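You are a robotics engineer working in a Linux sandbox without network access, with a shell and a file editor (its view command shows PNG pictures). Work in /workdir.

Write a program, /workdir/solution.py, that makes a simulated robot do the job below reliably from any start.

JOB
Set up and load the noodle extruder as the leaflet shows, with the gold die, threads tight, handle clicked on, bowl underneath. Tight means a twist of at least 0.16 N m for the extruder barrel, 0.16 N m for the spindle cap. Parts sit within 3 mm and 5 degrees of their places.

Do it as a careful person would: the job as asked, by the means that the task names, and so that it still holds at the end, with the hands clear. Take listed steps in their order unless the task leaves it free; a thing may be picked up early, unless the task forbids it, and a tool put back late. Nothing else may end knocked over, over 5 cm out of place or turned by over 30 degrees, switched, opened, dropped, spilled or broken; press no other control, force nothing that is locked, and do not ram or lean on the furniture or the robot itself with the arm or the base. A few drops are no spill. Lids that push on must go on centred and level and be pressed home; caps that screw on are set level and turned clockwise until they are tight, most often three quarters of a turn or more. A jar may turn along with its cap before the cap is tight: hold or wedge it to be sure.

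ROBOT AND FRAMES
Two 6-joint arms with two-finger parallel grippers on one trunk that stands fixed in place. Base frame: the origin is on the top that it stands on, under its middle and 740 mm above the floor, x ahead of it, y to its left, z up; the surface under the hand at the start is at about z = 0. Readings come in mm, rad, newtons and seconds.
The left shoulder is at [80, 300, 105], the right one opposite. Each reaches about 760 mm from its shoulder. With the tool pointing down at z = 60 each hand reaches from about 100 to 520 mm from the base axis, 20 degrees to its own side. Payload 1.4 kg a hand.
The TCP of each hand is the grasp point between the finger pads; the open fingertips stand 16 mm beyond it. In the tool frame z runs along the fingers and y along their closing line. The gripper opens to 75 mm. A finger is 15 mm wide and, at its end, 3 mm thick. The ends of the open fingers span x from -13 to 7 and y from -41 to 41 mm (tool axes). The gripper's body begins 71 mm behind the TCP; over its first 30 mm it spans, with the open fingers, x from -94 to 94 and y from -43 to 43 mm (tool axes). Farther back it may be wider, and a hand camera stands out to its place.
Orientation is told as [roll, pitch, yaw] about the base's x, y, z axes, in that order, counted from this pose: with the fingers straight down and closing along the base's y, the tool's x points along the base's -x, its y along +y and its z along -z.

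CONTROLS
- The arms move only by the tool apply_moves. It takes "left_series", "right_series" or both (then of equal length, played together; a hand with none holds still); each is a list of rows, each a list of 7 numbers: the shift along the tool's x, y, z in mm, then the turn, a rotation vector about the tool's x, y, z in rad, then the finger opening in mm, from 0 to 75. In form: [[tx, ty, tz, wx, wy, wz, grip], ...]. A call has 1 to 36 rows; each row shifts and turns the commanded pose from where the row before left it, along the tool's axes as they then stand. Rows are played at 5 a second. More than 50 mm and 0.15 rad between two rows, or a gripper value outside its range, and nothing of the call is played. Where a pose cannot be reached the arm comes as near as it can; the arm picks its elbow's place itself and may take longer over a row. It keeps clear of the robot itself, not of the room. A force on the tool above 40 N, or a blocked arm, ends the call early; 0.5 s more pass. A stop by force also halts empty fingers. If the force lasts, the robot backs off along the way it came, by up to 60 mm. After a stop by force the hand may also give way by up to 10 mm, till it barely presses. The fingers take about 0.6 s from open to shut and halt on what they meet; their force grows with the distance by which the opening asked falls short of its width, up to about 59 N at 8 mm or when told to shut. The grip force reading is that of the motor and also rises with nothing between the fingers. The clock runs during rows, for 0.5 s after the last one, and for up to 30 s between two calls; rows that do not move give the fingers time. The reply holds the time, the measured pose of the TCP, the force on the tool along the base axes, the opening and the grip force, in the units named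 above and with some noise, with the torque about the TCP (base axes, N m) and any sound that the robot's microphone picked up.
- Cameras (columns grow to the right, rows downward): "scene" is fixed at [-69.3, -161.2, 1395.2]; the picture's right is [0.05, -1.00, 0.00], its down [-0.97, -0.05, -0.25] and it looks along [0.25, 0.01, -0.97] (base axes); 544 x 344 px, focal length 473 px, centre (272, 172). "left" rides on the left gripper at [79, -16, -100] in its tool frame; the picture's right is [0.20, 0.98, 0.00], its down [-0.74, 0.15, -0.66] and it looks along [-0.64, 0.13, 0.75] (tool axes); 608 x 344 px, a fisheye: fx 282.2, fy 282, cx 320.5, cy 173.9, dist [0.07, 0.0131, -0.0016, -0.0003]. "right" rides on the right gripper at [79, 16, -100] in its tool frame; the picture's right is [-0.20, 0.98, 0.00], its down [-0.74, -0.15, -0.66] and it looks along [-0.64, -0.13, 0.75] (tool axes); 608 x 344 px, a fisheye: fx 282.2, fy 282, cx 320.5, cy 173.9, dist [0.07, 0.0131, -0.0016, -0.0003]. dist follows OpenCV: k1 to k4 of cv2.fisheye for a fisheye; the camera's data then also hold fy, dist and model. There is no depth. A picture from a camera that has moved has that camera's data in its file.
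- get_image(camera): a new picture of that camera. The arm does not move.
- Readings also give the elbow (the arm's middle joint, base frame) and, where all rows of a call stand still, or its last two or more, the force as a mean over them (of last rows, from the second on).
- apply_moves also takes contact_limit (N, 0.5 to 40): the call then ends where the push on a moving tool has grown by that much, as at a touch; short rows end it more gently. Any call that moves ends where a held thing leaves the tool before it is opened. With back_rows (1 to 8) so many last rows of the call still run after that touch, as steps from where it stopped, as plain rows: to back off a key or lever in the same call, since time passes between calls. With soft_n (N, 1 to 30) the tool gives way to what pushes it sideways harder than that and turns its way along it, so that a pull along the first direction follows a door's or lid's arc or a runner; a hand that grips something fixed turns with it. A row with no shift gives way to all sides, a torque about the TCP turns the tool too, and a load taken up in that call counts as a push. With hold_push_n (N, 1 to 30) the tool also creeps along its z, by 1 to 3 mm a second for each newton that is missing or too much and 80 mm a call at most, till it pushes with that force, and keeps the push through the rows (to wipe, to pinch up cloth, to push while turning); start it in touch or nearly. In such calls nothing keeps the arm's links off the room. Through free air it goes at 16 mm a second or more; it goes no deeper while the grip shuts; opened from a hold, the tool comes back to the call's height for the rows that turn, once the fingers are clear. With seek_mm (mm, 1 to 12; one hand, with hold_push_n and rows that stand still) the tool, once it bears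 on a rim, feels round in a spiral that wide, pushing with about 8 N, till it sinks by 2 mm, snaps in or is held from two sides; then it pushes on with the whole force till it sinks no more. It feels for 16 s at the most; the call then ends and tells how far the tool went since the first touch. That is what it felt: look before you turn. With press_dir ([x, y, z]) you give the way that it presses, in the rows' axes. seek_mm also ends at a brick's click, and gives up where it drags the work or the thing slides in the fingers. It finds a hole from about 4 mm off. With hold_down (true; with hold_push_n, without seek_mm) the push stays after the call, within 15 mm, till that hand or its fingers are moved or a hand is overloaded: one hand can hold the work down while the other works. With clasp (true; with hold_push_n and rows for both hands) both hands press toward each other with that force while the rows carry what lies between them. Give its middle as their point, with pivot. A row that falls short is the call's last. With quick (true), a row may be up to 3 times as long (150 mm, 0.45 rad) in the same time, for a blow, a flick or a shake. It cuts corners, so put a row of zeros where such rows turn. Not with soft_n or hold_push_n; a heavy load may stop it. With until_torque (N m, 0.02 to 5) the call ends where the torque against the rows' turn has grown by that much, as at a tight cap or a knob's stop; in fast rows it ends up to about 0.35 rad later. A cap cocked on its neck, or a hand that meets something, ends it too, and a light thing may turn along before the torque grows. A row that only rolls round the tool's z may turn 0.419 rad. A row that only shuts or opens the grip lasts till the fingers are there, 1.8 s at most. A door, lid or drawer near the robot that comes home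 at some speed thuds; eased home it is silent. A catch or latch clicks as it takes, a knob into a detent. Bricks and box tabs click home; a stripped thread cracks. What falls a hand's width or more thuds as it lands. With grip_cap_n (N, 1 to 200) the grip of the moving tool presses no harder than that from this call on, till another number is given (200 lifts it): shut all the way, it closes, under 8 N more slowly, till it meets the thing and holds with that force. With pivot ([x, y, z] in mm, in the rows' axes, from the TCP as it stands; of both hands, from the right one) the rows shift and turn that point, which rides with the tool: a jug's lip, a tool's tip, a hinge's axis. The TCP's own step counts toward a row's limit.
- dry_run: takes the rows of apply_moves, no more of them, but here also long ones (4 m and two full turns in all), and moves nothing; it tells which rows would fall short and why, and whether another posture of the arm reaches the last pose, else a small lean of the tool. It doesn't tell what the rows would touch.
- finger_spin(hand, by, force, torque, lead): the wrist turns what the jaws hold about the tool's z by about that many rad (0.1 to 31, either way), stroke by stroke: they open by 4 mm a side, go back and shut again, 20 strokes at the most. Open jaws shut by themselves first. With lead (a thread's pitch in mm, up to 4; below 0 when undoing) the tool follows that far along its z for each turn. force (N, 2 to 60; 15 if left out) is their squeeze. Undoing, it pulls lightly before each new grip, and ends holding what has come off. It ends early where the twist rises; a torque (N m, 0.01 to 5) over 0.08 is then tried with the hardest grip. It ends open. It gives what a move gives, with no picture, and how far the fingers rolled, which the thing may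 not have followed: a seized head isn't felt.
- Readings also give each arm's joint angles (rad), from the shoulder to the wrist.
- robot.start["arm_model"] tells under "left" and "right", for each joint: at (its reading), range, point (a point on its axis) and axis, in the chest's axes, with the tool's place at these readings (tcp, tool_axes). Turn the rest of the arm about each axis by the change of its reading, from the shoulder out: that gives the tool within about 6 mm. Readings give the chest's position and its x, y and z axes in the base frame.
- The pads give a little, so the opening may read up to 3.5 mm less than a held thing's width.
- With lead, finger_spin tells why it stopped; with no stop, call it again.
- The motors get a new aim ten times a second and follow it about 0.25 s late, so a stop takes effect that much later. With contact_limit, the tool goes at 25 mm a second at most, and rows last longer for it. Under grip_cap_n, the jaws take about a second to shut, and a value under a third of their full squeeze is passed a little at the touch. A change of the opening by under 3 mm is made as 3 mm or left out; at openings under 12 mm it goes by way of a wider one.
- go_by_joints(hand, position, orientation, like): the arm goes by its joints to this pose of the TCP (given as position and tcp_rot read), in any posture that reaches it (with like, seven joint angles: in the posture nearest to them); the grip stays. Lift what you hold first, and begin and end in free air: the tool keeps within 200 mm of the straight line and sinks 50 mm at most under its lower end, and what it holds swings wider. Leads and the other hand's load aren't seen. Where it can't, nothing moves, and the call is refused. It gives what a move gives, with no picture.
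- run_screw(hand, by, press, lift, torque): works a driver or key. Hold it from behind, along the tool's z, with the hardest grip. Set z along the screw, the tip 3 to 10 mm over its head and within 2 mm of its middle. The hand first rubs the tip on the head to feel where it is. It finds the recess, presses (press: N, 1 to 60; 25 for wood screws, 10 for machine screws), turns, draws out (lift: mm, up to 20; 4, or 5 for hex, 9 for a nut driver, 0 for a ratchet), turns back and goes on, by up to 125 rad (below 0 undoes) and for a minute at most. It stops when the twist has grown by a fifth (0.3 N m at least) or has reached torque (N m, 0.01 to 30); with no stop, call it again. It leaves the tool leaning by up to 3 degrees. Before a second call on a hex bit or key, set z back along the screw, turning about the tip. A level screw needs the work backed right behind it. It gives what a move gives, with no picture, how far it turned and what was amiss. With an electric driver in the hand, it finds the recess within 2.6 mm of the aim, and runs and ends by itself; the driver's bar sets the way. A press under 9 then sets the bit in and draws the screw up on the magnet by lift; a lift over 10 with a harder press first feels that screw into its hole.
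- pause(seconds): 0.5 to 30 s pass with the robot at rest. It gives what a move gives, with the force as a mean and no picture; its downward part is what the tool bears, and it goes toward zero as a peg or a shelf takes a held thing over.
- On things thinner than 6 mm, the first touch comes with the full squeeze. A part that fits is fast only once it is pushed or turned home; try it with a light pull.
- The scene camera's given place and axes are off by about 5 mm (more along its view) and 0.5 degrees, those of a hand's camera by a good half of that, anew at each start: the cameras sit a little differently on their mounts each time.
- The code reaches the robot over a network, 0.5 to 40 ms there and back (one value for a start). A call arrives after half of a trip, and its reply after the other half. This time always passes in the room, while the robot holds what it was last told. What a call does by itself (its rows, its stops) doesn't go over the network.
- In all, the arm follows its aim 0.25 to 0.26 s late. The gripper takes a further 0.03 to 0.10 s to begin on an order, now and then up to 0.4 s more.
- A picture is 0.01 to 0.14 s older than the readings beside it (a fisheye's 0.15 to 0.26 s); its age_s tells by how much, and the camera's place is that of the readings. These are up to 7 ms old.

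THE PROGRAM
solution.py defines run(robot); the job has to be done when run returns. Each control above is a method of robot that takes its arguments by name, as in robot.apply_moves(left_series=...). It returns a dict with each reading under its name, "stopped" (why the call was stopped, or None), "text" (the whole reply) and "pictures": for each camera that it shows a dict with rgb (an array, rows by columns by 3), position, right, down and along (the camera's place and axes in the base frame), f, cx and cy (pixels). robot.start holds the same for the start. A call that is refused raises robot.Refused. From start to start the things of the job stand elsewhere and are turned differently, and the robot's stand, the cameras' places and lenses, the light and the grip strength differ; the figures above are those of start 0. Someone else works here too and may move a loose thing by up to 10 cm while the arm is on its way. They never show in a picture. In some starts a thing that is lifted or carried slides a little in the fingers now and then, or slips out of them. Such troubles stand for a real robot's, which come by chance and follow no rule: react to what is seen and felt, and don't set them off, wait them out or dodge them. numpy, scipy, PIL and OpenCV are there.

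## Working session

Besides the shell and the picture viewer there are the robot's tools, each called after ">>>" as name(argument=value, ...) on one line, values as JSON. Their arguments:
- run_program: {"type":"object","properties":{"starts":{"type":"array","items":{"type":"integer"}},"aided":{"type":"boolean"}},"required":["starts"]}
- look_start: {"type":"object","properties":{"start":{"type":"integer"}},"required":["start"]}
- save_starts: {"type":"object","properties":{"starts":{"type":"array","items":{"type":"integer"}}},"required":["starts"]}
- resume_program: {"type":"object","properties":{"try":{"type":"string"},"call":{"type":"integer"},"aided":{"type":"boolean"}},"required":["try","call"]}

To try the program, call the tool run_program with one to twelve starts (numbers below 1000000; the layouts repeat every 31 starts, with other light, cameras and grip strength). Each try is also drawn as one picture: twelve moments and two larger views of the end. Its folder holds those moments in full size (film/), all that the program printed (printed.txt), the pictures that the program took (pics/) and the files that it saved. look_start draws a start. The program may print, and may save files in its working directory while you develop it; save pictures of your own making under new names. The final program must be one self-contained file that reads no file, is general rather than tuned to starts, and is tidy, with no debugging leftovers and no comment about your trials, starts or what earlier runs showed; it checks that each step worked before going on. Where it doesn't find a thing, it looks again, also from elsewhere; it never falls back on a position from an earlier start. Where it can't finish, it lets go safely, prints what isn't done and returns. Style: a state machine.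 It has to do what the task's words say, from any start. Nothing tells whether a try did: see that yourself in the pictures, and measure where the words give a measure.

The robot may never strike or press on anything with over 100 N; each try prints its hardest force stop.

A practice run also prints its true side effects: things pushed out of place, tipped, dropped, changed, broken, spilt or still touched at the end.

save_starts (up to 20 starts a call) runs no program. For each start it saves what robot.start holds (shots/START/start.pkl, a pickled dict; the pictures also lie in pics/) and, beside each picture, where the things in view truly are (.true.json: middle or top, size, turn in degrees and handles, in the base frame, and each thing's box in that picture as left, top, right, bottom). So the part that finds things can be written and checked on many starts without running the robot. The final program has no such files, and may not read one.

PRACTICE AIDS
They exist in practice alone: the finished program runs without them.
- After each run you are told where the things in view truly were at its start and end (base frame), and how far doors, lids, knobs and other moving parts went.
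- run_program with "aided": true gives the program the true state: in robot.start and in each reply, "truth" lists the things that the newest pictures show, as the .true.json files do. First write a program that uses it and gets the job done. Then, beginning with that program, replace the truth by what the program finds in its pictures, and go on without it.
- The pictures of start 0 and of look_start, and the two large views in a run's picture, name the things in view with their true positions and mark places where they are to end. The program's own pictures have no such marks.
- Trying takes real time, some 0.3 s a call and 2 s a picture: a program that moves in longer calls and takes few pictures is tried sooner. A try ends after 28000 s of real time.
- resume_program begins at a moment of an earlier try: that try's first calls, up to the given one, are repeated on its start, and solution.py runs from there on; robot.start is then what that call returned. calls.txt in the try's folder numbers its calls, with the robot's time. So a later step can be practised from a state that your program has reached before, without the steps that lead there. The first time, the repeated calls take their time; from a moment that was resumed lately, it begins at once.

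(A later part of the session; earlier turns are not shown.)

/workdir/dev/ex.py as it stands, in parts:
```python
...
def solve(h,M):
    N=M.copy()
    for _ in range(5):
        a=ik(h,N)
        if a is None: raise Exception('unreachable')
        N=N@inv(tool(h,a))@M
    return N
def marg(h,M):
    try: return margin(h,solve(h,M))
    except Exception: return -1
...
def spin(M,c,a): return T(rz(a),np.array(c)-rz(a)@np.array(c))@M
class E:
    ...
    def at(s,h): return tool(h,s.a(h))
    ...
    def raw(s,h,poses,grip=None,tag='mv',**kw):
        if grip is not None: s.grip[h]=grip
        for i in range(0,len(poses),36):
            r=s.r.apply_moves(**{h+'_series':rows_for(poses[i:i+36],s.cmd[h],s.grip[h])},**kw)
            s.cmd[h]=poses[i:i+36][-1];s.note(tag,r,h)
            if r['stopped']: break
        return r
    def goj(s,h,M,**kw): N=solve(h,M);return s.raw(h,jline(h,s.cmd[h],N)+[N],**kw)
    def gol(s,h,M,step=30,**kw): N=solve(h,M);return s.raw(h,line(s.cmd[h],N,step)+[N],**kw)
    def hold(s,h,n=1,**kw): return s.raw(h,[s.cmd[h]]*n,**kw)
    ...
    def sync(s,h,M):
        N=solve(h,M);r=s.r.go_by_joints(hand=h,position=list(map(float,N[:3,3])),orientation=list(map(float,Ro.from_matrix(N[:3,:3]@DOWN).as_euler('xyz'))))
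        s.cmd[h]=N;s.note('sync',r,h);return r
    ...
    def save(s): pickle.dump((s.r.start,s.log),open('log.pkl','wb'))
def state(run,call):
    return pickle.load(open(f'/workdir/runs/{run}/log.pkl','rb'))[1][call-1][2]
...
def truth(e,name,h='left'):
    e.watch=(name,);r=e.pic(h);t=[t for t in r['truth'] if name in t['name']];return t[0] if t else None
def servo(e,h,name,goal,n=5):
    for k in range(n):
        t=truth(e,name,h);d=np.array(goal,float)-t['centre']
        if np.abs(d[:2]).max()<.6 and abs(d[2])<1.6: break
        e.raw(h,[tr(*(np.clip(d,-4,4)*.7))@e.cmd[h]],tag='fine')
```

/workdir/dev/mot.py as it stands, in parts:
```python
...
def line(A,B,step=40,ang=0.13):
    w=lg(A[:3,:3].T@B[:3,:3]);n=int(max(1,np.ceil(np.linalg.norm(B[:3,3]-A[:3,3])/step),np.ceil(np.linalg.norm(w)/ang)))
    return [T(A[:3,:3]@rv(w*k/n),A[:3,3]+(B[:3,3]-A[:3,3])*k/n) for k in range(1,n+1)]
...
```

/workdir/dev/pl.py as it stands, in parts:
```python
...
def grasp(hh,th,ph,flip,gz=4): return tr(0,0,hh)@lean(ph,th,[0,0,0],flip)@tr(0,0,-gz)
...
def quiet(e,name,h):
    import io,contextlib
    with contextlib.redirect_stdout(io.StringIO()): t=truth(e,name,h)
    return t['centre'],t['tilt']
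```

```bash
cd /workdir/dev; cat meas.py m3.py cal.py cal2.py sfm.py f3.py mont.py
```

```text
import sys;sys.path.insert(0,'/workdir/dev')
from vis import *
from sfm import gmask
from mont import mont
V,X,n=pickle.load(open('/workdir/dev/sfm0b.pkl','rb'));V=[v for v in V if v['id'][:3]=='005']
GM={h:gmask(h) for h in SIDE}
def fitall(make,dims,M,views,free,reaches,camfree=0.7,fixdims=()):
    names=list(dims);x=np.array([dims[k] for k in names],float)
    for reach in reaches:
        nd=len(x);N=6+nd+6*len(views);H=np.zeros((N,N));g=np.zeros(N);res=[]
        parts=make(**dict(zip(names,x)))
        for i,v in enumerate(views):
            m=measure(v['p'],v['C'],GM[v['h']],parts,M,reach)
            if m is None: continue
            J=np.zeros((len(m['X']),N));J[:,:3]=m['J'];J[:,3:6]=np.cross(m['X']-M[:3,3],m['J'])
            o=6+nd+6*i;J[:,o:o+3]=-m['J'];J[:,o+3:o+6]=-np.cross(m['X']-v['C'][:3,3],m['J'])
            eye=tf(inv(M),v['C'][:3,3])
            for k in range(nd):
                y=x.copy();y[k]+=.02;E=[p.edges(eye,3) for p in make(**dict(zip(names,y)))];P2=np.vstack([e[0] for e in E]);G2=np.concatenate([e[2]+1000*j for j,e in enumerate(E)])
                d=np.linalg.norm(m['P'][:,None]-P2[None],axis=2)+1e3*(m['G'][:,None]!=G2[None]);dP=P2[d.argmin(1)]-m['P'];dP[d.min(1)>.1]=0
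                J[:,6+k]=((dP@M[:3,:3].T)*m['J']).sum(1)/.02
            w=m['st']**2/(m['st']**2+9)/(1+(m['off']/(.3*reach))**2);res+=list(m['off'][w>.3])
            H+=J.T@(J*w[:,None]);g+=J.T@(w*m['off'])
        pr=np.r_[np.where(free,1e-3,1e12),[1e9 if k in fixdims else (3 if reach<3.5 else 1e4) for k in names],np.tile([1/camfree**2]*3+[(250/camfree)**2]*3,len(views))*20]
        for i,v in enumerate(views):
            v.setdefault('Cs',v['C'].copy());o=6+nd+6*i;g[o:o+6]-=pr[o:o+6]*np.r_[v['C'][:3,3]-v['Cs'][:3,3],lg(v['C'][:3,:3]@v['Cs'][:3,:3].T)]
        s=np.linalg.solve(H+np.diag(pr),g);M=T(rv(s[3:6])@M[:3,:3],M[:3,3]+s[:3]);x+=s[6:6+nd]
        for i,v in enumerate(views):
            o=6+nd+6*i;v['C']=T(rv(s[o+3:o+6])@v['C'][:3,:3],v['C'][:3,3]+s[o:o+3])
    print('pos',M[:3,3],'axis',M[:3,2],'x',M[:3,0],'rms',np.std(res),{k:round(float(a),2) for k,a in zip(names,x)})
    return M,dict(zip(names,x))
def stand(bx,by,bz,px,py,p0,p1,ro,ri,rh,top,lx,lr):
    return [Box([-bx,-by,0],[bx,by,bz]),Box([-px,-py,p0],[px,py,p1]),Lathe([(ro,p1),(ro,top),(ri,top),(ri,p1),(rh,p1)]),Lathe([(lr,bz),(lr,p0)],[],tr(lx,0,0)),Lathe([(lr,bz),(lr,p0)],[],tr(-lx,0,0))]
def sel(ids): return [v for v in V if int(v['id'][4:]) in ids]
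if __name__=='__main__':
    vs=sel([7,12,17,22,27,32,37,42,103,108,113,118,123,128,133,138])
    d=dict(bx=90,by=70,bz=12,px=82,py=36,p0=76,p1=81,ro=27,ri=23,rh=19,top=93,lx=70,lr=5)
    M,d=fitall(stand,d,T(rz(np.radians(-91)),[300,-34,0]),vs,[1]*6,[8,8,6,6,4,4,3,3,3,3,3,2,2,2,2,1.5,1.5],fixdims=['top'])
    mont('/workdir/view/a.png',[overlay(v['p'],v['C'],[(stand(**d),M)],750,step=2.5) for v in sel([7,27,103,118,123,133])],2)
    pickle.dump((V,M),open('/workdir/dev/m1.pkl','wb'))
from meas import *
import meas
V2,Ms=pickle.load(open('/workdir/dev/m1.pkl','rb'))
for v,w in zip(V,V2): v['C']=w['C']
# world alignment from the stand
Mt=T(rz(np.radians(-90.8)),[300,-34,0])@tr(0,5,0)
W=Mt@inv(Ms);print(W,np.degrees(lg(W[:3,:3])));pickle.dump(W,open('/workdir/dev/W0.pkl','wb'))
for v in V: v['C']=W@v['C']
def axpose(c,ax,h):
    z=np.array(ax,float);z/=np.linalg.norm(z);x=np.cross([0,1,.1],z);x/=np.linalg.norm(x);return T(np.c_[x,np.cross(z,x),z],np.array(c)-z*h/2)
def barrel(rc,hc,rb,ri,H,rci): return [Lathe([(rci,0),(rc,0),(rc,hc),(rb,hc),(rb,H),(ri,H),(ri,hc),(rci,hc),(rci,0)],[0,1,2,3,4,5])]
def cap(rc,hc,rn,hn,rs,hs,rt,H,rci): return [Lathe([(0,hc-3),(rci,hc-3),(rci,0),(rc,0),(rc,hc),(rn,hc),(rn,hn),(rs,hn),(rs,hs),(rt,hs),(rt,H),(0,H)],[2,3,4,6,10])]
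def die(r,ri,H,f): return [Lathe([(0,0),(r,0),(r,H),(ri,H),(ri,f),(0,f)])]
def piston(r,h,rk,H): return [Lathe([(0,0),(r,0),(r,h),(rk,h),(rk,H),(0,H)])]
def dough(r,H,c): return [Lathe([(0,0),(r-c,0),(r,c),(r,H-c),(r-c,H),(0,H)],[2,3])]
def bowl(r,H,r1,r2,r3,r4,rf): return [Lathe([(0,0),(rf,0),(r1,7),(r2,14),(r3,21),(r4,29),(r,H),(r-2,H),(r2,17),(0,6)],[1,6,7])]
def handle(rh,H,w,z0,z1,L): return [Lathe([(0,0),(rh,0),(rh,H),(0,H)]),Box([rh-2,-w,z0],[L,w,z1]),Box([-L,-w,z0],[2-rh,w,z1])]
out=[]
def near(c,dm): return [v for v in V if np.linalg.norm(v['C'][:3,3]-c)<dm and 20<proj(v['p'],v['C'],c)[0]<590 and 0<proj(v['p'],v['C'],c)[1]<260]
RS=[8,6,6,4,4,4,3,3,3,3,2.5,2.5,2,2,2]
for name,make,d,M,ids,fx in [
 ('barrel',barrel,dict(rc=30.5,hc=15,rb=25,ri=23,H=78,rci=27),axpose([355,121,36],[-.08,1,-.09],78),[47,52,57,62,133],['H']),
 ('cap',cap,dict(rc=29,hc=26,rn=10,hn=35,rs=5,hs=80,rt=4,H=92,rci=26),axpose([241,127,24],[.96,.08,-.26],92),[72,77,82,108,133],['H']),
 ('die',die,dict(r=22.5,ri=20.5,H=22,f=3),T(np.eye(3),[439,204,0]),[87,52,92,123,57],[]),
 ('piston',piston,dict(r=22,h=9,rk=7,H=24),T(np.eye(3),[346,-182,8]),[143,148,153,37,32],[]),
 ('dough',dough,dict(r=19,H=62,c=3),T(np.eye(3),[247,-182,8]),[27,22,32,37,153],['c']),
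 ('bowl',bowl,dict(r=50,H=37,r1=31,r2=39,r3=44,r4=48,rf=22),axpose([382,-480,23],[.15,-.1,1],37),[173,178,183,163,42],['H']),
 ('handle',handle,dict(rh=12,H=22,w=6.5,z0=9,z1=21,L=55),T(np.eye(3),[300,-351,8]),[158,163,168,173,37],[])]:
    print(name);c=tf(M,[0,0,d['H']/2]);vs=near(c,330)
    M,d=fitall(make,d,M,vs,[1,1,1,1,1,1],RS,fixdims=fx,camfree=.15);print('   centre',tf(M,[0,0,d['H']/2]),len(vs))
    out+=[overlay(v['p'],v['C'],[(make(**d),M)],300,step=3) for v in sel(ids)]
mont('/workdir/view/a.png',out[:20],5);mont('/workdir/view/b.png',out[20:],5)
import sys;sys.path.insert(0,'/workdir/dev')
from vis import *
from sfm import load,gmask
import itertools,scipy.sparse as sp,time
def joints(h,a):
    M,P=fk(h,a,True);R1=rz(a[0]);R4=R1@ry(a[1]+a[2]+a[3]-np.pi)
    ax=np.array([[0,0,1.],R1[:,1],R1[:,1],R1[:,1],R4[:,0],-M[:3,2]]);pt=np.array([[60,300*SIDE[h],0],P[0],P[1],P[2],P[3],P[3]])
    ms=[(1,1.4,(P[0]+P[1])/2),(2,1.0,(P[1]+P[2])/2),(3,0.45,(P[2]+P[3])/2),(4,0.35,P[3]),(5,0.8,M[:3,3]+M[:3,:3]@[-30,0,-90])]
    g=np.array([sum(m*np.cross(c-pt[j],[0,0,-9.81])@ax[j] for k,m,c in ms if k>=j)/1000 for j in range(6)])
    return M,np.vstack([np.cross(pt,ax).T,ax.T]),g
NC=30
def campose(x,v):
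    h=v['h'];p=x[:NC] if h=='left' else x[NC:]
    if 'g' not in v: v['g']=joints(h,v['a'])[2];v['e']=np.zeros(6)
    g=v['g'];sg=np.tanh(g/0.08);dr=v['dir']*(np.abs(g)<0.15)
    M,S,_=joints(h,v['a']+p[:6]+p[12:18]*(g-[0,6,5.5,0,0,0])+p[18:24]*sg*[0,0,0,1,1,1]+p[24:30]*dr+v['e'])
    C=M@CAM[h]@T(rv(p[9:12]),p[6:9]);R=C[:3,:3]
    A=np.zeros((6,NC));A[:,:6]=S;A[:3,6:9]=R;A[3:,9:12]=R;A[:3,9:12]=skew(C[:3,3])@R;A[:,12:18]=S*(g-[0,6,5.5,0,0,0]);A[:,18:24]=S*sg*[0,0,0,1,1,1];A[:,24:30]=S*dr
    return C,A,S
d=np.radians
SIG=np.r_[[d(2)]*6,[3]*3,[d(.5)]*3,d(np.array([1e-3,.1,.1,.3,.3,.3])),[d(.2)]*6,[d(.2)]*6]
def features(V,n=1500):
    sift=cv2.SIFT_create(n,contrastThreshold=0.012)
    for v in V:
        if 'uv' in v: continue
        g=cv2.cvtColor(v['p']['rgb'],cv2.COLOR_RGB2GRAY)
        k,d=sift.detectAndCompute(g,gmask(v['h']));v['uv']=np.array([x.pt for x in k])-0.25;v['d']=np.sqrt(d/d.sum(1,keepdims=True));v['b']=unproj(v['p'],v['uv'])
PAIR={}
def pairs(V):
    out=[]
    for i,j in itertools.combinations(range(len(V)),2):
        a,b=V[i],V[j];key=(a['id'],b['id'])
        if key not in PAIR:
            S=a['d']@b['d'].T;m=S.argmax(1);k=np.arange(len(m));s1=S[k,m];mut=S.argmax(0)[m]==k;S[k,m]=0
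            ok=np.nonzero(mut&(1-s1<0.65*(1-S.max(1)))&(s1>.88))[0];PAIR[key]=(ok,m[ok])
        out.append((i,j,*PAIR[key]))
    return out
def tracks(V,PP,tol):
    par={}
    def find(x):
        while par.setdefault(x,x)!=x: par[x]=par[par[x]];x=par[x]
        return x
    for i,j,ka,kb in PP:
        a,b=V[i],V[j];ra=a['b'][ka]@a['C'][:3,:3].T;rb=b['b'][kb]@b['C'][:3,:3].T;t=b['C'][:3,3]-a['C'][:3,3];t/=np.linalg.norm(t)
        n=np.cross(t,ra);n/=np.linalg.norm(n,axis=1,keepdims=True)
        ok=(np.abs((n*rb).sum(1))<tol)&(ra@t>rb@t-tol)&((np.cross(t,rb)*n).sum(1)>0)
        if ok.sum()<5: continue
        for p,q in zip(ka[ok],kb[ok]): par[find((i,p))]=find((j,q))
    G={}
    for x in list(par): G.setdefault(find(x),[]).append(x)
    return [g for g in G.values() if len({a for a,b in g})==len(g)]
def ba(V,x,G,scales,play):
    ci=np.array([i for g in G for i,k in g]);pi=np.array([n for n,g in enumerate(G) for _ in g]);b=np.array([V[i]['b'][k] for g in G for i,k in g])
    e1=np.cross(b,[0,1,0]);e1/=np.linalg.norm(e1,axis=1,keepdims=True);E=np.stack([e1,np.cross(b,e1)],1)*282
    N=len(V);K=2*NC+6*N;n=len(G);Sum=sp.csr_matrix((np.ones(len(pi)),(pi,np.arange(len(pi)))));first=np.searchsorted(pi,np.arange(n));rho=None
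    for sc in scales:
        A=np.zeros((6*N,K))
        for i,v in enumerate(V):
            v['C'],a,S=campose(x,v);o=0 if v['h']=='left' else NC;A[6*i:6*i+6,o:o+NC]=a;A[6*i:6*i+6,2*NC+6*i:2*NC+6*i+6]=S
        C=np.array([v['C'] for v in V])[ci];R=C[:,:3,:3];t=C[:,:3,3];Ew=E@R.transpose(0,2,1);ray=(R@b[...,None])[...,0]
        # homogeneous points: anchor + direction / nearness
        c0=t[first];base=c0[pi]-t
        if rho is None:
            u=ray[first].copy();p=(Ew@u[pi][...,None])[...,0];q=(Ew@base[...,None])[...,0];rho=np.clip(-(Sum@(p*q).sum(1))/(Sum@(q*q).sum(1)+1e-9),1e-4,1/80)
        w=u[pi]+rho[pi,None]*base;L=np.linalg.norm(w,axis=1);r=(Ew@(w/L[:,None])[...,None])[...,0];e=np.linalg.norm(r,axis=1)
        W=(1+(e/sc)**2)**-.75/max(.5,sc/2)*((w*ray).sum(1)>0);Jw=(Ew-r[...,None]*(w/L[:,None])[:,None])/L[:,None,None]*W[:,None,None];r=r*W[:,None]
        B=Ew[first].transpose(0,2,1)/282
        JX=np.concatenate([Jw@B[pi],Jw@base[...,None]/1000],2);JC=np.concatenate([-Jw*rho[pi,None,None],Jw@skew(w+rho[pi,None]*t)],2)
        m=len(ci);Jc=sp.bsr_matrix((JC,ci,np.arange(m+1)),shape=(2*m,6*N)).tocsr();Jx=sp.bsr_matrix((JX,pi,np.arange(m+1)),shape=(2*m,3*n)).tocsr()
        Hi=sp.bsr_matrix((np.linalg.inv((Sum@(JX.transpose(0,2,1)@JX).reshape(-1,9)).reshape(-1,3,3)+np.eye(3)*1e-2),np.arange(n),np.arange(n+1))).tocsr()
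        Y=Jc.T@Jx;gx=Jx.T@r.ravel();H=(Jc.T@Jc-Y@Hi@Y.T).toarray();g=Jc.T@r.ravel()-Y@(Hi@gx)
        pw=np.r_[SIG,SIG,np.full(6*N,play)]**-2.;HH=A.T@H@A+np.diag(pw)
        s=-np.linalg.solve(HH,A.T@g+pw*np.r_[x,np.concatenate([v['e'] for v in V])]);x=x+s[:2*NC]
        for i,v in enumerate(V): v['e']=v['e']+s[2*NC+6*i:2*NC+6*i+6]
        sx=-(Hi@(gx+Y.T@(A@s))).reshape(-1,3);sc_=(A@s).reshape(-1,6)
        u=u+(B@sx[:,:2,None])[...,0];rho=rho+sx[:,2]/1000
        dc=sc_[ci[first],:3]+np.cross(sc_[ci[first],3:],c0);u=u-rho[:,None]*dc;l=np.linalg.norm(u,axis=1);u/=l[:,None];rho=np.clip(rho/l,-1e-3,1/60)
    for v in V: v['C']=campose(x,v)[0]
    good=Sum@(e>1.2)==0;cnt=np.bincount(pi)
    for i,v in enumerate(V): v['n']=int(((ci==i)&good[pi]).sum())
    return x,np.sqrt(np.diag(np.linalg.inv(HH)))[:2*NC],(c0+u/np.maximum(rho,1e-5)[:,None])[good],cnt[good],(len(G),good.sum(),np.median(e))
def prep(V):
    for v in V: v['dir']=np.sign(v['a']-v['aprev']) if 'aprev' in v else np.zeros(6);v.pop('g',None)
def calibrate(V,verbose=True):
    prep(V);x=np.zeros(2*NC);t0=time.time();features(V);PP=pairs(V);t1=time.time()
    for v in V: v['C']=campose(x,v)[0]
    for tol,sc,play in [(.16,[30,20,12,8,5,3],d(.03)),(.03,[4,3,2,1.5,1.5],d(.1)),(.01,[1.5,1,1,1,1,1],d(.12))]:
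        x,sd,X,cnt,info=ba(V,x,tracks(V,PP,tol),sc,play)
    if verbose:
        print(info,t1-t0,time.time()-t1)
        for o in (0,NC):
            for y in (x,sd): print(' off',np.degrees(y[o:o+6]).round(2),'cam',y[o+6:o+9].round(1),np.degrees(y[o+9:o+12]).round(2),'flex',np.degrees(y[o+13:o+18]).round(2),'play',np.degrees(y[o+21:o+24]).round(2),'dir',np.degrees(y[o+24:o+30]).round(2))
    return x,X,cnt
def load2(runs):
    V=[]
    for run in runs:
        st,log=pickle.load(open(f'/workdir/runs/{run}/log.pkl','rb'));last=st;hist={h:[canon(h,st[h+'_joint angles'])] for h in SIDE}
        for i,(tag,r,c) in enumerate(log):
            if tag=='pic':
                h=list(r['pictures'])[0]
                if h=='scene': continue
                p=r['pictures'][h];a=hist[h][-1]
                ap=np.array([next((q[j] for q in hist[h][::-1] if abs(q[j]-a[j])>.01),a[j]) for j in range(6)])
                V.append(dict(id=f'{run[:3]}_{i}',h=h,p=p,C0=camT(p),a=a,M=reading(last,h),aprev=ap,grip=last[h+'_grip_width'],truth=r.get('truth')))
            else:
                last=r
                for h in SIDE: hist[h].append(canon(h,r[h+'_joint angles']))
    return V
if __name__=='__main__':
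    V=load2(sys.argv[2:]);x,X,cnt=calibrate(V)
    print([v['n'] for v in V]);print('play sd',np.degrees(np.std([v['e'] for v in V],0)))
    t=X[(cnt>2)&(abs(X[:,2])<20)&(X[:,0]<500)&(X[:,0]>0)&(abs(X[:,1])<600)]
    print(len(t),np.histogram(t[:,2],np.arange(-12,16))[0])
    pickle.dump((V,X,x),open(sys.argv[1],'wb'))
import cal
from cal import *
cal.NC=NC=46
def campose(x,v):
    h=v['h'];p=x[:NC] if h=='left' else x[NC:]
    if 'g' not in v: v['g']=joints(h,v['a'])[2];v['e']=np.zeros(6)
    g=v['g'];sg=np.tanh(g/0.08);dr=v['dir']*(np.abs(g)<0.15)
    a=v['a']+p[:6]+p[12:18]*(g-[0,6,5.5,0,0,0])+p[18:24]*sg*[0,0,0,1,1,1]+p[24:30]*dr+v['e']
    M,S,_=joints(h,a);P=fk(h,a,True)[1];u=[(P[i+1]-P[i])/np.linalg.norm(P[i+1]-P[i]) for i in range(3)]+[rz(a[0])[:,1]]
    M=M.copy();M[:3,3]+=p[35:39]@np.array(u)
    C=M@CAM[h]@T(rv(p[9:12]),p[6:9]);b0=np.array([60,300*SIDE[h],0]);Rb=rv([p[33],p[34],0]);B=T(Rb,b0-Rb@b0+p[30:33]);C=B@C;R=C[:3,:3];w=Rb@S[3:];S=np.vstack([Rb@S[:3]+skew(B[:3,3])@w,w])
    A=np.zeros((6,NC));A[:,:6]=S;A[:3,6:9]=R;A[3:,9:12]=R;A[:3,9:12]=skew(C[:3,3])@R;A[:,12:18]=S*(g-[0,6,5.5,0,0,0]);A[:,18:24]=S*sg*[0,0,0,1,1,1];A[:,24:30]=S*dr
    A[:3,30:33]=np.eye(3);A[3:5,33:35]=np.eye(2);A[:3,33:35]=skew(b0+p[30:33])[:,:2];A[:3,35:39]=np.array(u).T
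    return C,A,S
cal.campose=campose

cal.SIG=np.r_[cal.SIG,[5]*3+[d(1)]*2+[1e-4]*11]
if __name__=='__main__':
    V=load2(['004_start0','005_start0','006_start0'])[:44]
    x,X,cnt=calibrate(V)
    for o in (0,NC): print('  base',x[o+30:o+33],np.degrees(x[o+33:o+35]),'links',x[o+35:o+39])
    print('  play sd',np.degrees(np.std([v['e'] for v in V],0)))
    pickle.dump((V,X,x),open('/workdir/dev/sfm0b.pkl','wb'))
import sys;sys.path.insert(0,'/workdir/dev')
from mot import *
import cv2,itertools,scipy.sparse as sp, scipy.sparse.linalg as spl
def load(runs):
    V=[]
    for run in runs:
        st,log=pickle.load(open(f'/workdir/runs/{run}/log.pkl','rb'));last=st
        for i,(tag,r,c) in enumerate(log):
            if tag=='pic':
                h=list(r['pictures'])[0]
                if h=='scene': continue
                p=r['pictures'][h]
                V.append(dict(id=f'{run[:3]}_{i}',h=h,p=p,C0=camT(p),a=canon(h,last[h+'_joint angles']),M=reading(last,h),cmd=c[h],prev=prev))
            else:
                prev=last;last=r
    return V
def gmask(h):
    m=np.full((344,608),255,np.uint8)
    poly={'left':[(252,112),(255,125),(240,283),(335,283),(345,272),(378,272),(392,140),(406,140),(500,255),(505,344),(140,344),(128,235)],
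          'right':[(243,146),(258,148),(272,283),(330,283),(335,292),(410,290),(392,122),(406,120),(522,240),(505,344),(145,344),(155,270)]}[h]
    cv2.fillPoly(m,[np.array(poly)],0);return cv2.erode(m,np.ones((13,13),np.uint8))
def skew(v):
    S=np.zeros(v.shape[:-1]+(3,3));S[...,0,1]=-v[...,2];S[...,0,2]=v[...,1];S[...,1,0]=v[...,2];S[...,1,2]=-v[...,0];S[...,2,0]=-v[...,1];S[...,2,1]=v[...,0];return S
def tracks(V):
    sift=cv2.SIFT_create(2500,contrastThreshold=0.012)
    for v in V:
        g=cv2.cvtColor(v['p']['rgb'],cv2.COLOR_RGB2GRAY)
        k,d=sift.detectAndCompute(g,gmask(v['h']));v['uv']=np.array([x.pt for x in k])-0.25;v['d']=np.sqrt(d/d.sum(1,keepdims=True));v['b']=unproj(v['p'],v['uv'])
    par={}
    def find(x):
        while par.setdefault(x,x)!=x: par[x]=par[par[x]];x=par[x]
        return x
    for i,j in itertools.combinations(range(len(V)),2):
        a,b=V[i],V[j];S=a['d']@b['d'].T
        ra=a['b']@a['C'][:3,:3].T;rb=b['b']@b['C'][:3,:3].T;t=b['C'][:3,3]-a['C'][:3,3];t/=np.linalg.norm(t)
        n=np.cross(t,ra);n/=np.linalg.norm(n,axis=1,keepdims=True)
        S=np.where((np.abs(n@rb.T)<TOL)&((ra@t)[:,None]>(rb@t)[None]-TOL),S,0)
        m=S.argmax(1);s1=S.max(1);s2=np.partition(S,-2,1)[:,-2]
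        ok=np.nonzero((S.argmax(0)[m]==np.arange(len(m)))&((1-s1)<0.55*(1-s2))&(s1>0.88))[0]
        if TOL>0.02:
            if len(ok)<12: continue
            pa,pb=a['b'][ok],b['b'][m[ok]]
            E,inl=cv2.findEssentialMat(pa[:,:2]/pa[:,2:],pb[:,:2]/pb[:,2:],np.eye(3),cv2.USAC_MAGSAC,0.999,0.004)
            if inl is None or inl.sum()<12: continue
            ok=ok[inl.ravel()>0]
        for k in ok: par[find((i,k))]=find((j,m[k]))
    G={}
    for x in list(par): G.setdefault(find(x),[]).append(x)
    return [g for g in G.values() if len({a for a,b in g})==len(g) and len(g)>=2]
def tri(V,g):
    A=np.zeros((3,3));B=np.zeros(3)
    for i,k in g:
        d=V[i]['C'][:3,:3]@V[i]['b'][k];P=np.eye(3)-np.outer(d,d);A+=P;B+=P@V[i]['C'][:3,3]
    return np.linalg.solve(A+1e-9*np.eye(3),B)
def ba(V,G,scales):
    X=np.array([tri(V,g) for g in G])
    ok=[all((x-V[i]['C'][:3,3])@(V[i]['C'][:3,:3]@V[i]['b'][k])>0.97*np.linalg.norm(x-V[i]['C'][:3,3])>60 for i,k in g) and np.linalg.norm(x)<5000 for x,g in zip(X,G)]
    G=[g for g,o in zip(G,ok) if o];X=X[np.array(ok)]
    ci=np.array([i for g in G for i,k in g]);pi=np.array([n for n,g in enumerate(G) for _ in g]);b=np.array([V[i]['b'][k] for g in G for i,k in g])
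    e1=np.cross(b,[0,1,0]);e1/=np.linalg.norm(e1,axis=1,keepdims=True);E=np.stack([e1,np.cross(b,e1)],1)*282
    N=len(V)
    for sc in scales:
        R=np.array([v['C'][:3,:3] for v in V])[ci];t=np.array([v['C'][:3,3] for v in V])[ci]
        w=X[pi]-t;d=np.linalg.norm(w,axis=1);Ew=E@R.transpose(0,2,1);r=(Ew@(w/d[:,None])[...,None])[...,0]
        JX=Ew/d[:,None,None];JC=np.concatenate([-JX,JX@skew(w)],2);e=np.linalg.norm(r,axis=1);W=1/np.sqrt(1+(e/sc)**2)/max(0.5,sc/2)
        rows=np.arange(2*len(ci)).reshape(-1,2,1)
        J=sp.coo_matrix((np.r_[(JC*W[:,None,None]).ravel(),(JX*W[:,None,None]).ravel()],(np.r_[np.repeat(rows,6,2).ravel(),np.repeat(rows,3,2).ravel()],np.r_[np.repeat((6*ci[:,None]+np.arange(6))[:,None],2,1).ravel(),np.repeat((6*N+3*pi[:,None]+np.arange(3))[:,None],2,1).ravel()])),shape=(2*len(ci),6*N+3*len(X))).tocsr()
        pw=np.tile([1/15.]*3+[1/0.08]*3,N)**2;pr=np.concatenate([np.r_[v['C'][:3,3]-v['C0'][:3,3],lg(v['C'][:3,:3]@v['C0'][:3,:3].T)] for v in V])
        H=J.T@J+sp.diags(np.r_[pw,np.full(3*len(X),1e-4)]);g=J.T@(r*W[:,None]).ravel();g[:6*N]+=pw*pr
        s=-spl.spsolve(H.tocsc(),g)
        for i,v in enumerate(V): v['C']=T(rv(s[6*i+3:6*i+6])@v['C'][:3,:3],v['C'][:3,3]+s[6*i:6*i+3])
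        X+=s[6*N:].reshape(-1,3)
    print(len(X),len(ci),np.median(e),(e<1).mean())
    for i,v in enumerate(V): v['n']=int(((ci==i)&(e<1)&(np.bincount(pi)[pi]>2)).sum())
    good=np.bincount(pi,e>1.5)==0
    return X[good],np.bincount(pi)[good]
def solve(V):
    global TOL
    for v in V: v['C']=v['C0'].copy()
    TOL=0.14;G=tracks(V);ba(V,G,[20,20,10,10,5,5,3,3,2,2,1,1,1,1])
    TOL=0.019;G=tracks(V);ba(V,G,[4,3,2,2,1,1,1,1])
    TOL=0.007;G=tracks(V);return ba(V,G,[2,1,1,.7,.7,.7,.7,.7])
if __name__=='__main__':
    V=load(sys.argv[2:]);X,n=solve(V)
    for v in V:
        Tm=v['C']@inv(CAM[v['h']])
        print(v['id'],v['h'][0],v['n'],np.degrees(v['a']).round(),'dp',(Tm[:3,3]-v['M'][:3,3]).round(1),'dR(tool)',np.degrees(lg(v['M'][:3,:3].T@Tm[:3,:3])).round(1),'dq',np.degrees(ik(v['h'],Tm)-v['a']).round(1))
    pickle.dump((V,X,n),open(sys.argv[1],'wb'))
import sys;sys.path.insert(0,'/workdir/dev')
from cal import *
from mont import mont
V=[v for v in load2(['006_start0']) if v['h']=='left'][-8:]
G=[dict(h='left',pics=[(v['p'],v['grip']) for v in V[2:]])]
for s in range(31):
    st=pickle.load(open(f'/workdir/shots/{s}/start.pkl','rb'))
    for h in SIDE: G.append(dict(h=h,pics=[(st['pictures'][h],75)]))
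def wire(d,g):
    xb0,xb1,x0,d0,x1,d1,x2,d2,e0,e1,x3,d3=d;P=[];D=[]
    for s in (-1,1):
        for a,b,n in [((xb0,e0,12),(xb1,e1,-34),20),((x0,d0,13),(x1,d1,-9),10),((x3,d3,-13.5),(x2,d2,-48),16)]:
            a,b=(np.array([q[0],s*(q[1]+g/2),q[2]]) for q in (a,b));P.append(a+np.linspace(0,1,n)[:,None]*(b-a));D.append(np.tile((b-a)/np.linalg.norm(b-a),(n,1)))
    return np.vstack(P),np.vstack(D)
d=np.array([-4,-37,5,1.7,5,6.5,4.5,24.,0,0,5,7.7])
def meas(p,C,X,D,reach):
    uv=proj(p,C,X);t=proj(p,C,X+.1*D)-uv;t/=np.linalg.norm(t,axis=1,keepdims=True);off,st,nrm=search(p,uv,t,reach)
    return off,st,np.stack([((proj(p,C,X+.1*e)-uv)*nrm).sum(1)*10 for e in np.eye(3)],1),uv
for g in G:
    g['m']=np.zeros(6);p,o=g['pics'][-1];C=CAM[g['h']];X,D=wire(d,o);uv=proj(p,C,X);t=proj(p,C,X+.1*D)-uv;t/=np.linalg.norm(t,axis=1,keepdims=True)
    gray=cv2.GaussianBlur(np.log(p['rgb'].max(2).astype(np.float32)+20),(0,0),1);gx,gy=cv2.Sobel(gray,-1,1,0),cv2.Sobel(gray,-1,0,1)
    sg=np.repeat([-1,1,1,1,-1,-1],[20,10,16,20,10,16]);best=[]
    for m in itertools.product(np.arange(-7,7.1,1),np.arange(-7,7.1,1),np.arange(-6,6.1,3)):
        u=proj(p,C@tr(*m),X).round().astype(int);best.append((np.tanh(sg*(gx[u[:,1],u[:,0]]*-t[:,1]+gy[u[:,1],u[:,0]]*t[:,0])).sum(),m))
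    sc=np.array([b[0] for b in best]);k=np.abs(sc).argmax();g['m'][:3]=best[k][1];g['sc']=sc[k]

for it,reach in enumerate([5,4,4,3,3,3,3,2,2,2,2,2,2,2,2,2]):
    N=12+6*len(G);H=np.zeros((N,N));b=np.zeros(N);R=[]
    for i,g in enumerate(G):
        C=CAM[g['h']]@T(rv(g['m'][3:]),g['m'][:3])
        for p,o in g['pics']:
            X,D=wire(d,o);off,st,J0,uv=meas(p,C,X,D,reach);J=np.zeros((len(X),N))
            for k in range(12): J[:,k]=((wire(d+np.eye(12)[k],o)[0]-X)*J0).sum(1)
            J[:,12+6*i:15+6*i]=-J0@CAM[g['h']][:3,:3];J[:,15+6*i:18+6*i]=-np.cross(X-C[:3,3],J0)@C[:3,:3]
            w=st**2/(st**2+9)/(1+(off/(.3*reach))**2)*4;H+=J.T@(J*w[:,None]);b+=J.T@(w*off);R+=list(off)
    pw=np.r_[np.full(12,.1 if it>1 else 1e5),np.tile([1/2.5**2]*3+[1/.005**2]*3,len(G))];b[12:]-=pw[12:]*np.concatenate([g['m'] for g in G])
    for o in (1,2):
        A=np.zeros((6,N))
        for i in range(o,len(G),2): A[:,12+6*i:18+6*i]=np.diag([1,1,1,300,300,300])/31*(10 if it>1 else 0)
        H+=A.T@A;b-=A.T@(A[:,12:]@np.concatenate([g['m'] for g in G]))
    s=np.linalg.solve(H+np.diag(pw),b);d+=s[:12]
    for i,g in enumerate(G): g['m']+=s[12+6*i:18+6*i]
print(d,np.median(np.abs(R)));m=np.array([g['m'] for g in G]);m[:,3:]=np.degrees(m[:,3:]);print(m[:3],m[1::2].mean(0),m[2::2].mean(0),m.std(0))
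ims=[]
for g in [G[0],G[2],G[7],G[12]]:
    p,o=g['pics'][0];C=CAM[g['h']]@T(rv(g['m'][3:]),g['m'][:3]);im=cv2.resize(p['rgb'][100:300,130:530,::-1],None,fx=2,fy=2)
    for u in (proj(p,C,wire(d,o)[0])-[130,100]+.5)*2-.5: cv2.circle(im,(int(u[0]*8),int(u[1]*8)),9,(255,0,255),-1,cv2.LINE_AA,3)
    ims.append(im)
mont('/workdir/view/a.png',ims[:2],2)
import sys,cv2,numpy as np,os
# usage: mont.py out cols scale files...
def mont(out,ims,cols,scale=1,labels=None):
    L=[]
    for i,im in enumerate(ims):
        if scale!=1: im=cv2.resize(im,None,fx=scale,fy=scale,interpolation=cv2.INTER_CUBIC if scale>1 else cv2.INTER_AREA)
        im=im.copy()
        if labels: cv2.putText(im,str(labels[i]),(4,16),0,0.5,(0,0,255),1,cv2.LINE_AA)
        L.append(im)
    H=max(i.shape[0] for i in L);W=max(i.shape[1] for i in L)
    L=[cv2.copyMakeBorder(i,0,H-i.shape[0],0,W-i.shape[1],0) for i in L]
    while len(L)%cols: L.append(np.zeros_like(L[0]))
    cv2.imwrite(out,np.vstack([np.hstack(L[i:i+cols]) for i in range(0,len(L),cols)]))
if __name__=='__main__':
    f=sys.argv[4:];mont(sys.argv[1],[cv2.imread(x) for x in f],int(sys.argv[2]),float(sys.argv[3]),[os.path.basename(x)[:-4] for x in f])
```

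```bash
cd /workdir; cat >> dev/pl.py <<'EOF'
KP=np.array([80,80,80,10,10,10.])
def jac(h,a,pt=None):
    M=fk(h,a);J=[];p=np.zeros(3) if pt is None else pt
    for i in range(6):
        d=np.zeros(6);d[i]=1e-5;N=fk(h,a+d);J.append(np.r_[(tf(N,p)-tf(M,p))/1e3,lg(N[:3,:3]@M[:3,:3].T)]/1e-5)
    return np.array(J).T
def pushed(h,N,F,pt):
    a=ik(h,N);return fk(h,a+jac(h,a,pt)[:3].T@np.array(F,float)/KP)
EOF
cat > solution.py <<'EOF'
import sys;sys.path.insert(0,'/workdir/dev')
from pl import *
def run(robot):
    e=E(robot,state('019_start0',23))
    try:
        L,R='left','right';ring=np.array([305.2,-34.3,159]);rad=np.radians;A=range(-180,180,10)
        e.raw(L,[tr(0,0,-8)@e.cmd[L],tr(0,0,-16)@e.cmd[L]]);servo(e,L,'cap',[303,-33.3,210]);C=e.cmd[L]
        f=np.array([np.cos(rad(-20)),np.sin(rad(-20)),0]);s=np.cross([0,0,1],f);z=np.array([0,0,1.]);pt=tf(inv(e.at(L)),ring+[0,0,5])
        for F in (2,4):
            for ef,es in ((0,0),(0,2.5),(0,-2.5),(2,0),(-2,0)):
                w=f*ef+s*es;res=[];P=lambda df,ds,dz,F:pushed(L,tr(*(w+f*df+s*ds+z*dz))@C,[0,0,-F],pt)
                e.raw(L,line(e.cmd[L],P(-5,0,0,0),5)+[P(-5,0,-6*k/5,F*k/5) for k in range(1,6)]);res.append(quiet(e,'cap',L))
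                e.raw(L,[P(-5+12*k/35,6*np.sin(k*np.pi/3),-6-3*k/35,F) for k in range(36)]);res.append(quiet(e,'cap',L))
                e.raw(L,[P(7-7*k/11,5*(1-k/12)*np.sin(k*np.pi/3),-12,F) for k in range(12)]);res.append(quiet(e,'cap',L))
                print('##',F,ef,es,res)
                e.raw(L,line(e.cmd[L],tr(0,0,14)@C,4))
    finally: e.save()
EOF
```

```text
(no output)
```

>>> resume_program(try="019_start0", call=355, aided=true)

```text
start 0: the program ran to its end; ended at 473 s after 81 calls; force stops 0; side effects: nx cap is still touched; picture: runs/022_start0/film.png
truly, at the start (base frame, mm): noodle extruder stand middle [300.0, -34.0, 47.0], turned -91.0 degrees; round hole die middle [439.0, 204.0, 11.0], turned -8.0 degrees; buckwheat dough roll middle [247.0, -182.0, 39.0], turned -46.0 degrees; extruder piston middle [346.0, -182.0, 20.0], turned -38.0 degrees; blue noodle bowl middle [382.0, -480.0, 23.0], turned 95.0 degrees; extruder barrel middle [355.0, 121.0, 36.0], turned 123.0 degrees; spindle cap middle [241.0, 127.0, 24.0], turned 49.0 degrees; spindle handle middle [300.0, -351.0, 19.0], turned -90.0 degrees; extruder parts board middle [309.0, 247.0, 4.0], turned -95.0 degrees; slotted die middle [311.0, 376.0, 19.0], turned -95.0 degrees; dough board middle [300.0, -345.0, 4.0], turned -90.0 degrees; noodle extruder leaflet middle [593.0, -61.0, 133.0], turned -82.0 degrees; purple towel middle [641.0, -490.0, 23.0], its own corners [[645.0, -409.0, 3.0], [530.0, -507.0, 9.0], [741.0, -549.0, 3.0], [609.0, -416.0, 48.0]], 27% lying open
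truly, at the end (base frame, mm): noodle extruder stand middle [305.0, -33.0, 47.0], turned -94.0 degrees; blue noodle bowl middle [382.0, -480.0, 23.0], turned 95.0 degrees; extruder barrel middle [310.0, -33.0, 120.0], turned 161.0 degrees; spindle cap middle [311.0, -36.0, 216.0], turned 148.0 degrees; spindle handle middle [300.0, -351.0, 19.0], turned -90.0 degrees; dough board middle [300.0, -345.0, 4.0], turned -90.0 degrees; noodle extruder leaflet middle [593.0, -61.0, 133.0], turned -82.0 degrees; extruder parts board middle [309.0, 247.0, 4.0], turned -95.0 degrees; purple towel middle [641.0, -490.0, 23.0], its own corners [[645.0, -409.0, 3.0], [530.0, -507.0, 9.0], [741.0, -549.0, 3.0], [609.0, -416.0, 48.0]], 27% lying open; slotted die middle [311.0, 376.0, 19.0], turned -95.0 degrees
```

```bash
cd /workdir; grep '##' $(ls -d runs/*|tail -1)/out.txt | sed 's/\.0//g'; head -18 $(ls -d runs/*|tail -1)/out.txt | tail -9
```

```text
## 2 0 0 [([302, -31, 206], 3), ([307, -33, 199], 0), ([308, -33, 199], 0)]
## 2 0 2.5 [([300, -29, 204], 7), ([304, -33, 201], 5), ([305, -32, 201], 4)]
## 2 0 -2.5 [([300, -32, 205], 5), ([308, -33, 200], 0), ([308, -33, 199], 0)]
## 2 2 0 [([304, -32, 205], 2), ([310, -33, 200], 0), ([309, -32, 199], 0)]
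## 2 -2 0 [([300, -29, 204], 6), ([306, -32, 201], 4), ([307, -31, 201], 4)]
## 4 0 0 [([302, -32, 205], 3), ([309, -33, 199], 0), ([309, -32, 199], 0)]
## 4 0 2.5 [([305, -29, 205], 2), ([310, -33, 199], 0), ([309, -32, 199], 0)]
## 4 0 -2.5 [([304, -34, 206], 2), ([310, -33, 200], 0), ([310, -32, 199], 0)]
## 4 2 0 [([305, -32, 205], 2), ([310, -34, 200], 0), ([310, -33, 199], 0)]
## 4 -2 0 [([303, -33, 206], 2), ([314, -38, 205], 0), ([313, -37, 206], 1)]
10 pic left  [('le cap', [302.0, -34.0, 209.0], 149.0, 3)]
11 fine l t312 at [302.5 -31.8 179.5] e [-4.3  2.2 -9.4] [ 2.3  1.  -0.2] F [ 0.3 -0.3 -1.5] T [-0.05, 0.03, 0.01] w 56.8 27.9  
12 mv l t314 at [300.5 -30.5 175.1] e [ 0.4 -2.2  6.8] [-1.1 -0.5  0. ] F [ 0.6 -3.9  2.4] T [0.06, 0.11, 0.03] w 56.8 27.4  
14 mv l t322 at [305.6 -31.6 169.2] e [-3.6  5.6  3.4] [-0.2  0.   0.7] F [-5.6  8.   0.2] T [-0.31, 0.21, -0.11] w 56.8 27.5  
16 mv l t325 at [303.8 -32.1 169.2] e [-0.5 -1.8  6.4] [-0.6 -0.4 -0.1] F [ 2.4 -4.2  3.8] T [0.16, 0.16, -0.11] w 56.8 27.9  
## 2 0 0 [([302.0, -31.0, 206.0], 3), ([307.0, -33.0, 199.0], 0), ([308.0, -33.0, 199.0], 0)]
18 mv l t328 at [304.5 -32.6 188.3] e [ -2.4   1.4 -14. ] [ 2.6  1.3 -0.9] F [ 0.5  0.5 -3.3] T [-0.1, -0.01, 0.02] w 56.8 28.3  
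19 mv l t330 at [302.1 -28.5 174.7] e [ 1.  -2.6  6.2] [-1.7 -0.5 -0.1] F [-0.9  3.1 -1.3] T [-0.04, -0.11, 0.08] w 56.8 27.8  
21 mv l t338 at [306.2 -31.8 172.1] e [-3.9  3.3  6.3] [ 0.3 -0.6 -0.5] F [-6.5  8.3  2.5] T [0.16, 0.22, 0.02] w 56.8 27.6  
```

```bash
cd /workdir; cat > solution.py <<'EOF'
import sys;sys.path.insert(0,'/workdir/dev')
from pl import *
def run(robot):
    e=E(robot,state('022_start0',17))
    try:
        L,R='left','right';rad=np.radians;A=range(-180,180,10)
        ring=np.array([*truth(e,'barrel')['centre'][:2],0.]);print(ring)
        e.sync(L,e.at(L));C=pushed(L,e.cmd[L],[0,0,-1.5],np.zeros(3))
        e.raw(L,[spin(C,ring,-rad(j*5)) for j in range(0,13)]);truth(e,'cap',L)
        e.sync(L,e.at(L));e.hold(L,2,grip=75);truth(e,'cap',L);e.gol(L,e.at(L)@tr(0,0,-60))
        ring=np.array([*truth(e,'barrel')['centre'][:2],0.]);g=grasp(14,38,0,0,3);P=lambda az,z=153:T(rz(rad(az)),ring+[0,0,z])@g
        print([az for az in A if marg(L,P(az))>.04])
        a0,a1=10,-110
        e.goj(L,P(a1)@tr(0,0,-50));e.gol(L,P(a1))
        for k in range(7):
            e.raw(L,[solve(L,P(a)) for a in np.linspace(a1,a0,17)],grip=75);e.hold(L,1,grip=0,grip_cap_n=12)
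            for b in (0,1,2):
                e.raw(L,[solve(L,P(a)) for a in np.linspace(a0-40*b,a0-40*b-40,9)[1:]]);print('##',k,e.last['left_torque'],e.last['left_force'])
            print('##',truth(e,'cap',L));e.hold(L,1,grip=75)
    finally: e.save()
EOF
```

```text
(no output)
```

>>> resume_program(try="022_start0", call=372, aided=true)

```text
start 0: the program ran to its end; ended at 435 s after 60 calls; force stops 0; side effects: none; picture: runs/023_start0/film.png
truly, at the start (base frame, mm): noodle extruder stand middle [300.0, -34.0, 47.0], turned -91.0 degrees; round hole die middle [439.0, 204.0, 11.0], turned -8.0 degrees; buckwheat dough roll middle [247.0, -182.0, 39.0], turned -46.0 degrees; extruder piston middle [346.0, -182.0, 20.0], turned -38.0 degrees; blue noodle bowl middle [382.0, -480.0, 23.0], turned 95.0 degrees; extruder barrel middle [355.0, 121.0, 36.0], turned 123.0 degrees; spindle cap middle [241.0, 127.0, 24.0], turned 49.0 degrees; spindle handle middle [300.0, -351.0, 19.0], turned -90.0 degrees; extruder parts board middle [309.0, 247.0, 4.0], turned -95.0 degrees; slotted die middle [311.0, 376.0, 19.0], turned -95.0 degrees; dough board middle [300.0, -345.0, 4.0], turned -90.0 degrees; noodle extruder leaflet middle [593.0, -61.0, 133.0], turned -82.0 degrees; purple towel middle [641.0, -490.0, 23.0], its own corners [[645.0, -409.0, 3.0], [530.0, -507.0, 9.0], [741.0, -549.0, 3.0], [609.0, -416.0, 48.0]], 27% lying open
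truly, at the end (base frame, mm): noodle extruder stand middle [300.0, -34.0, 47.0], turned -91.0 degrees; blue noodle bowl middle [382.0, -480.0, 23.0], turned 95.0 degrees; extruder barrel middle [305.0, -34.0, 120.0], turned 162.0 degrees; spindle cap middle [305.0, -34.0, 193.0], turned 88.0 degrees; spindle handle middle [300.0, -351.0, 19.0], turned -90.0 degrees; dough board middle [300.0, -345.0, 4.0], turned -90.0 degrees; noodle extruder leaflet middle [593.0, -61.0, 133.0], turned -82.0 degrees; extruder parts board middle [309.0, 247.0, 4.0], turned -95.0 degrees; purple towel middle [641.0, -490.0, 23.0], its own corners [[645.0, -409.0, 3.0], [530.0, -507.0, 9.0], [741.0, -549.0, 3.0], [609.0, -416.0, 48.0]], 27% lying open; slotted die middle [311.0, 376.0, 19.0], turned -95.0 degrees
```

```bash
cd /workdir; head -14 $(ls -d runs/*|tail -1)/out.txt | cut -c1-220;  grep '##\|reach' $(ls -d runs/*|tail -1)/out.txt | cut -c1-160
```

```text
1 pic left  [('barrel', [305.0, -34.0, 120.0], 162.0, 0)]
[305. -34.   0.]
2 sync l t326 at [303.5 -33.  171.3] e [-0.1 -0.4  0.8] [-0.2 -0.1 -0.1] F [ 0.2  0.  -0.5] T [0.0, -0.01, 0.03] w 56.8 27.7  
3 mv l t329 at [304.5 -30.1 171. ] e [ 3.3 -8.  10. ] [-2.2 -2.6 -0.1] F [-0.5 -4.6 -3.4] T [-0.1, -0.04, 0.12] w 56.8 27.6  
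4 pic left  [('le cap', [304.0, -31.0, 200.0], 88.0, 3)]
5 sync l t330 at [305.  -31.1 171.6] e [ 0.5 -0.9  0.5] [-0.1 -0.2 -0.1] F [-0.1  0.3 -0.4] T [0.06, 0.05, -0.04] w 56.8 28.2  
6 mv l t331 at [304.8 -30.8 170.8] e [ 0.5 -0.8  0.3] [-0.2 -0.2 -0.1] F [ 0.8 -0.9  1. ] T [0.05, 0.05, 0.05] w 74.8 0.0  
7 pic left  [('le cap', [305.0, -34.0, 199.0], 88.0, 0)]
8 mv l t332 at [297.2  26.1 188.8] e [2.  0.4 0.5] [-0.1  0.2  0.2] F [ 0.  -2.8 -0.9] T [-0.02, -0.04, 0.07] w 74.8 0.0  
9 pic left  [('barrel', [305.0, -34.0, 120.0], 162.0, 0)]
[-120, -110, -100, -90, -80, -70, -60, -50, -40, -30, -20, -10, 0, 10, 20]
10 mv l t335 at [314.9  -3.  209.8] e [-1.3  0.4  0.7] [-0.2  0.1  0.3] F [-2.3  2.8 -3.1] T [-0.09, 0.04, -0.02] w 74.8 0.1  
11 mv l t336 at [306.6 -32.6 171. ] e [ 1.4 -0.2  1.6] [-0.3 -0.1 -0. ] F [ 3.4 -0.8  2.3] T [-0.02, 0.02, -0.01] w 74.8 0.1  
12 mv l t340 at [302.6 -32.9 169.1] e [-0.6  1.8 -0.4] [-0.2  0.4 -0.2] F [-1.2  5.7 -3.1] T [-0.06, 0.0, -0.06] w 74.8 0.2  
## 0 [-0.07, 0.02, 0.03] [-0.6, 1.3, -1.5]
## 0 [-0.08, 0.02, 0.12] [2.8, -3.5, 1.0]
## 0 [0.13, 0.23, 0.14] [1.8, -2.3, 0.2]
## {'name': 'spindle cap', 'centre': [305.0, -34.0, 198.0], 'size': [58.0, 58.0, 92.0], 'yaw': -30.0, 'tilt': 0, 'foot_top_z': [152.0, 244.0]}
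## 1 [-0.2, 0.07, 0.05] [-1.5, 1.5, -0.2]
## 1 [-0.02, 0.01, 0.11] [-2.9, 2.7, -1.8]
## 1 [-0.03, 0.19, 0.0] [0.4, -0.1, 0.1]
## {'name': 'spindle cap', 'centre': [305.0, -34.0, 197.0], 'size': [58.0, 58.0, 92.0], 'yaw': -149.0, 'tilt': 0, 'foot_top_z': [151.0, 243.0]}
## 2 [-0.13, 0.1, 0.08] [0.4, -2.2, 1.6]
## 2 [0.02, -0.1, 0.14] [-6.0, 4.3, 0.4]
## 2 [0.06, 0.03, 0.12] [-5.9, 1.9, -0.3]
## {'name': 'spindle cap', 'centre': [305.0, -34.0, 196.0], 'size': [58.0, 58.0, 92.0], 'yaw': 91.0, 'tilt': 0, 'foot_top_z': [150.0, 242.0]}
## 3 [-0.08, 0.14, 0.11] [2.2, -4.5, 3.1]
## 3 [-0.08, 0.05, 0.01] [-2.1, 3.3, -5.3]
## 3 [0.05, 0.0, 0.1] [-4.8, 2.3, -0.8]
## {'name': 'spindle cap', 'centre': [305.0, -34.0, 195.0], 'size': [58.0, 58.0, 92.0], 'yaw': -29.0, 'tilt': 0, 'foot_top_z': [149.0, 241.0]}
## 4 [-0.03, 0.05, 0.12] [1.9, -3.9, 3.1]
## 4 [-0.12, 0.16, 0.11] [-1.0, 1.3, -0.7]
## 4 [0.08, 0.1, 0.15] [-3.0, 3.0, 0.9]
## {'name': 'spindle cap', 'centre': [305.0, -34.0, 194.0], 'size': [58.0, 58.0, 92.0], 'yaw': -147.0, 'tilt': 0, 'foot_top_z': [148.0, 240.0]}
## 5 [0.07, 0.01, 0.11] [1.0, -4.8, 4.2]
## 5 [-0.01, 0.08, 0.07] [-1.4, 2.1, -1.4]
## 5 [0.01, -0.1, 0.27] [0.9, -1.8, -0.7]
## {'name': 'spindle cap', 'centre': [305.0, -34.0, 193.0], 'size': [58.0, 58.0, 92.0], 'yaw': 95.0, 'tilt': 0, 'foot_top_z': [147.0, 239.0]}
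## 6 [-0.05, 0.01, 0.32] [-1.5, 1.0, 0.1]
## 6 [-0.03, -0.13, 0.37] [-4.4, 2.4, 0.3]
## 6 [0.07, -0.1, 0.39] [1.2, -3.4, 0.5]
## {'name': 'spindle cap', 'centre': [305.0, -34.0, 193.0], 'size': [58.0, 58.0, 92.0], 'yaw': 88.0, 'tilt': 0, 'foot_top_z': [147.0, 239.0]}
```

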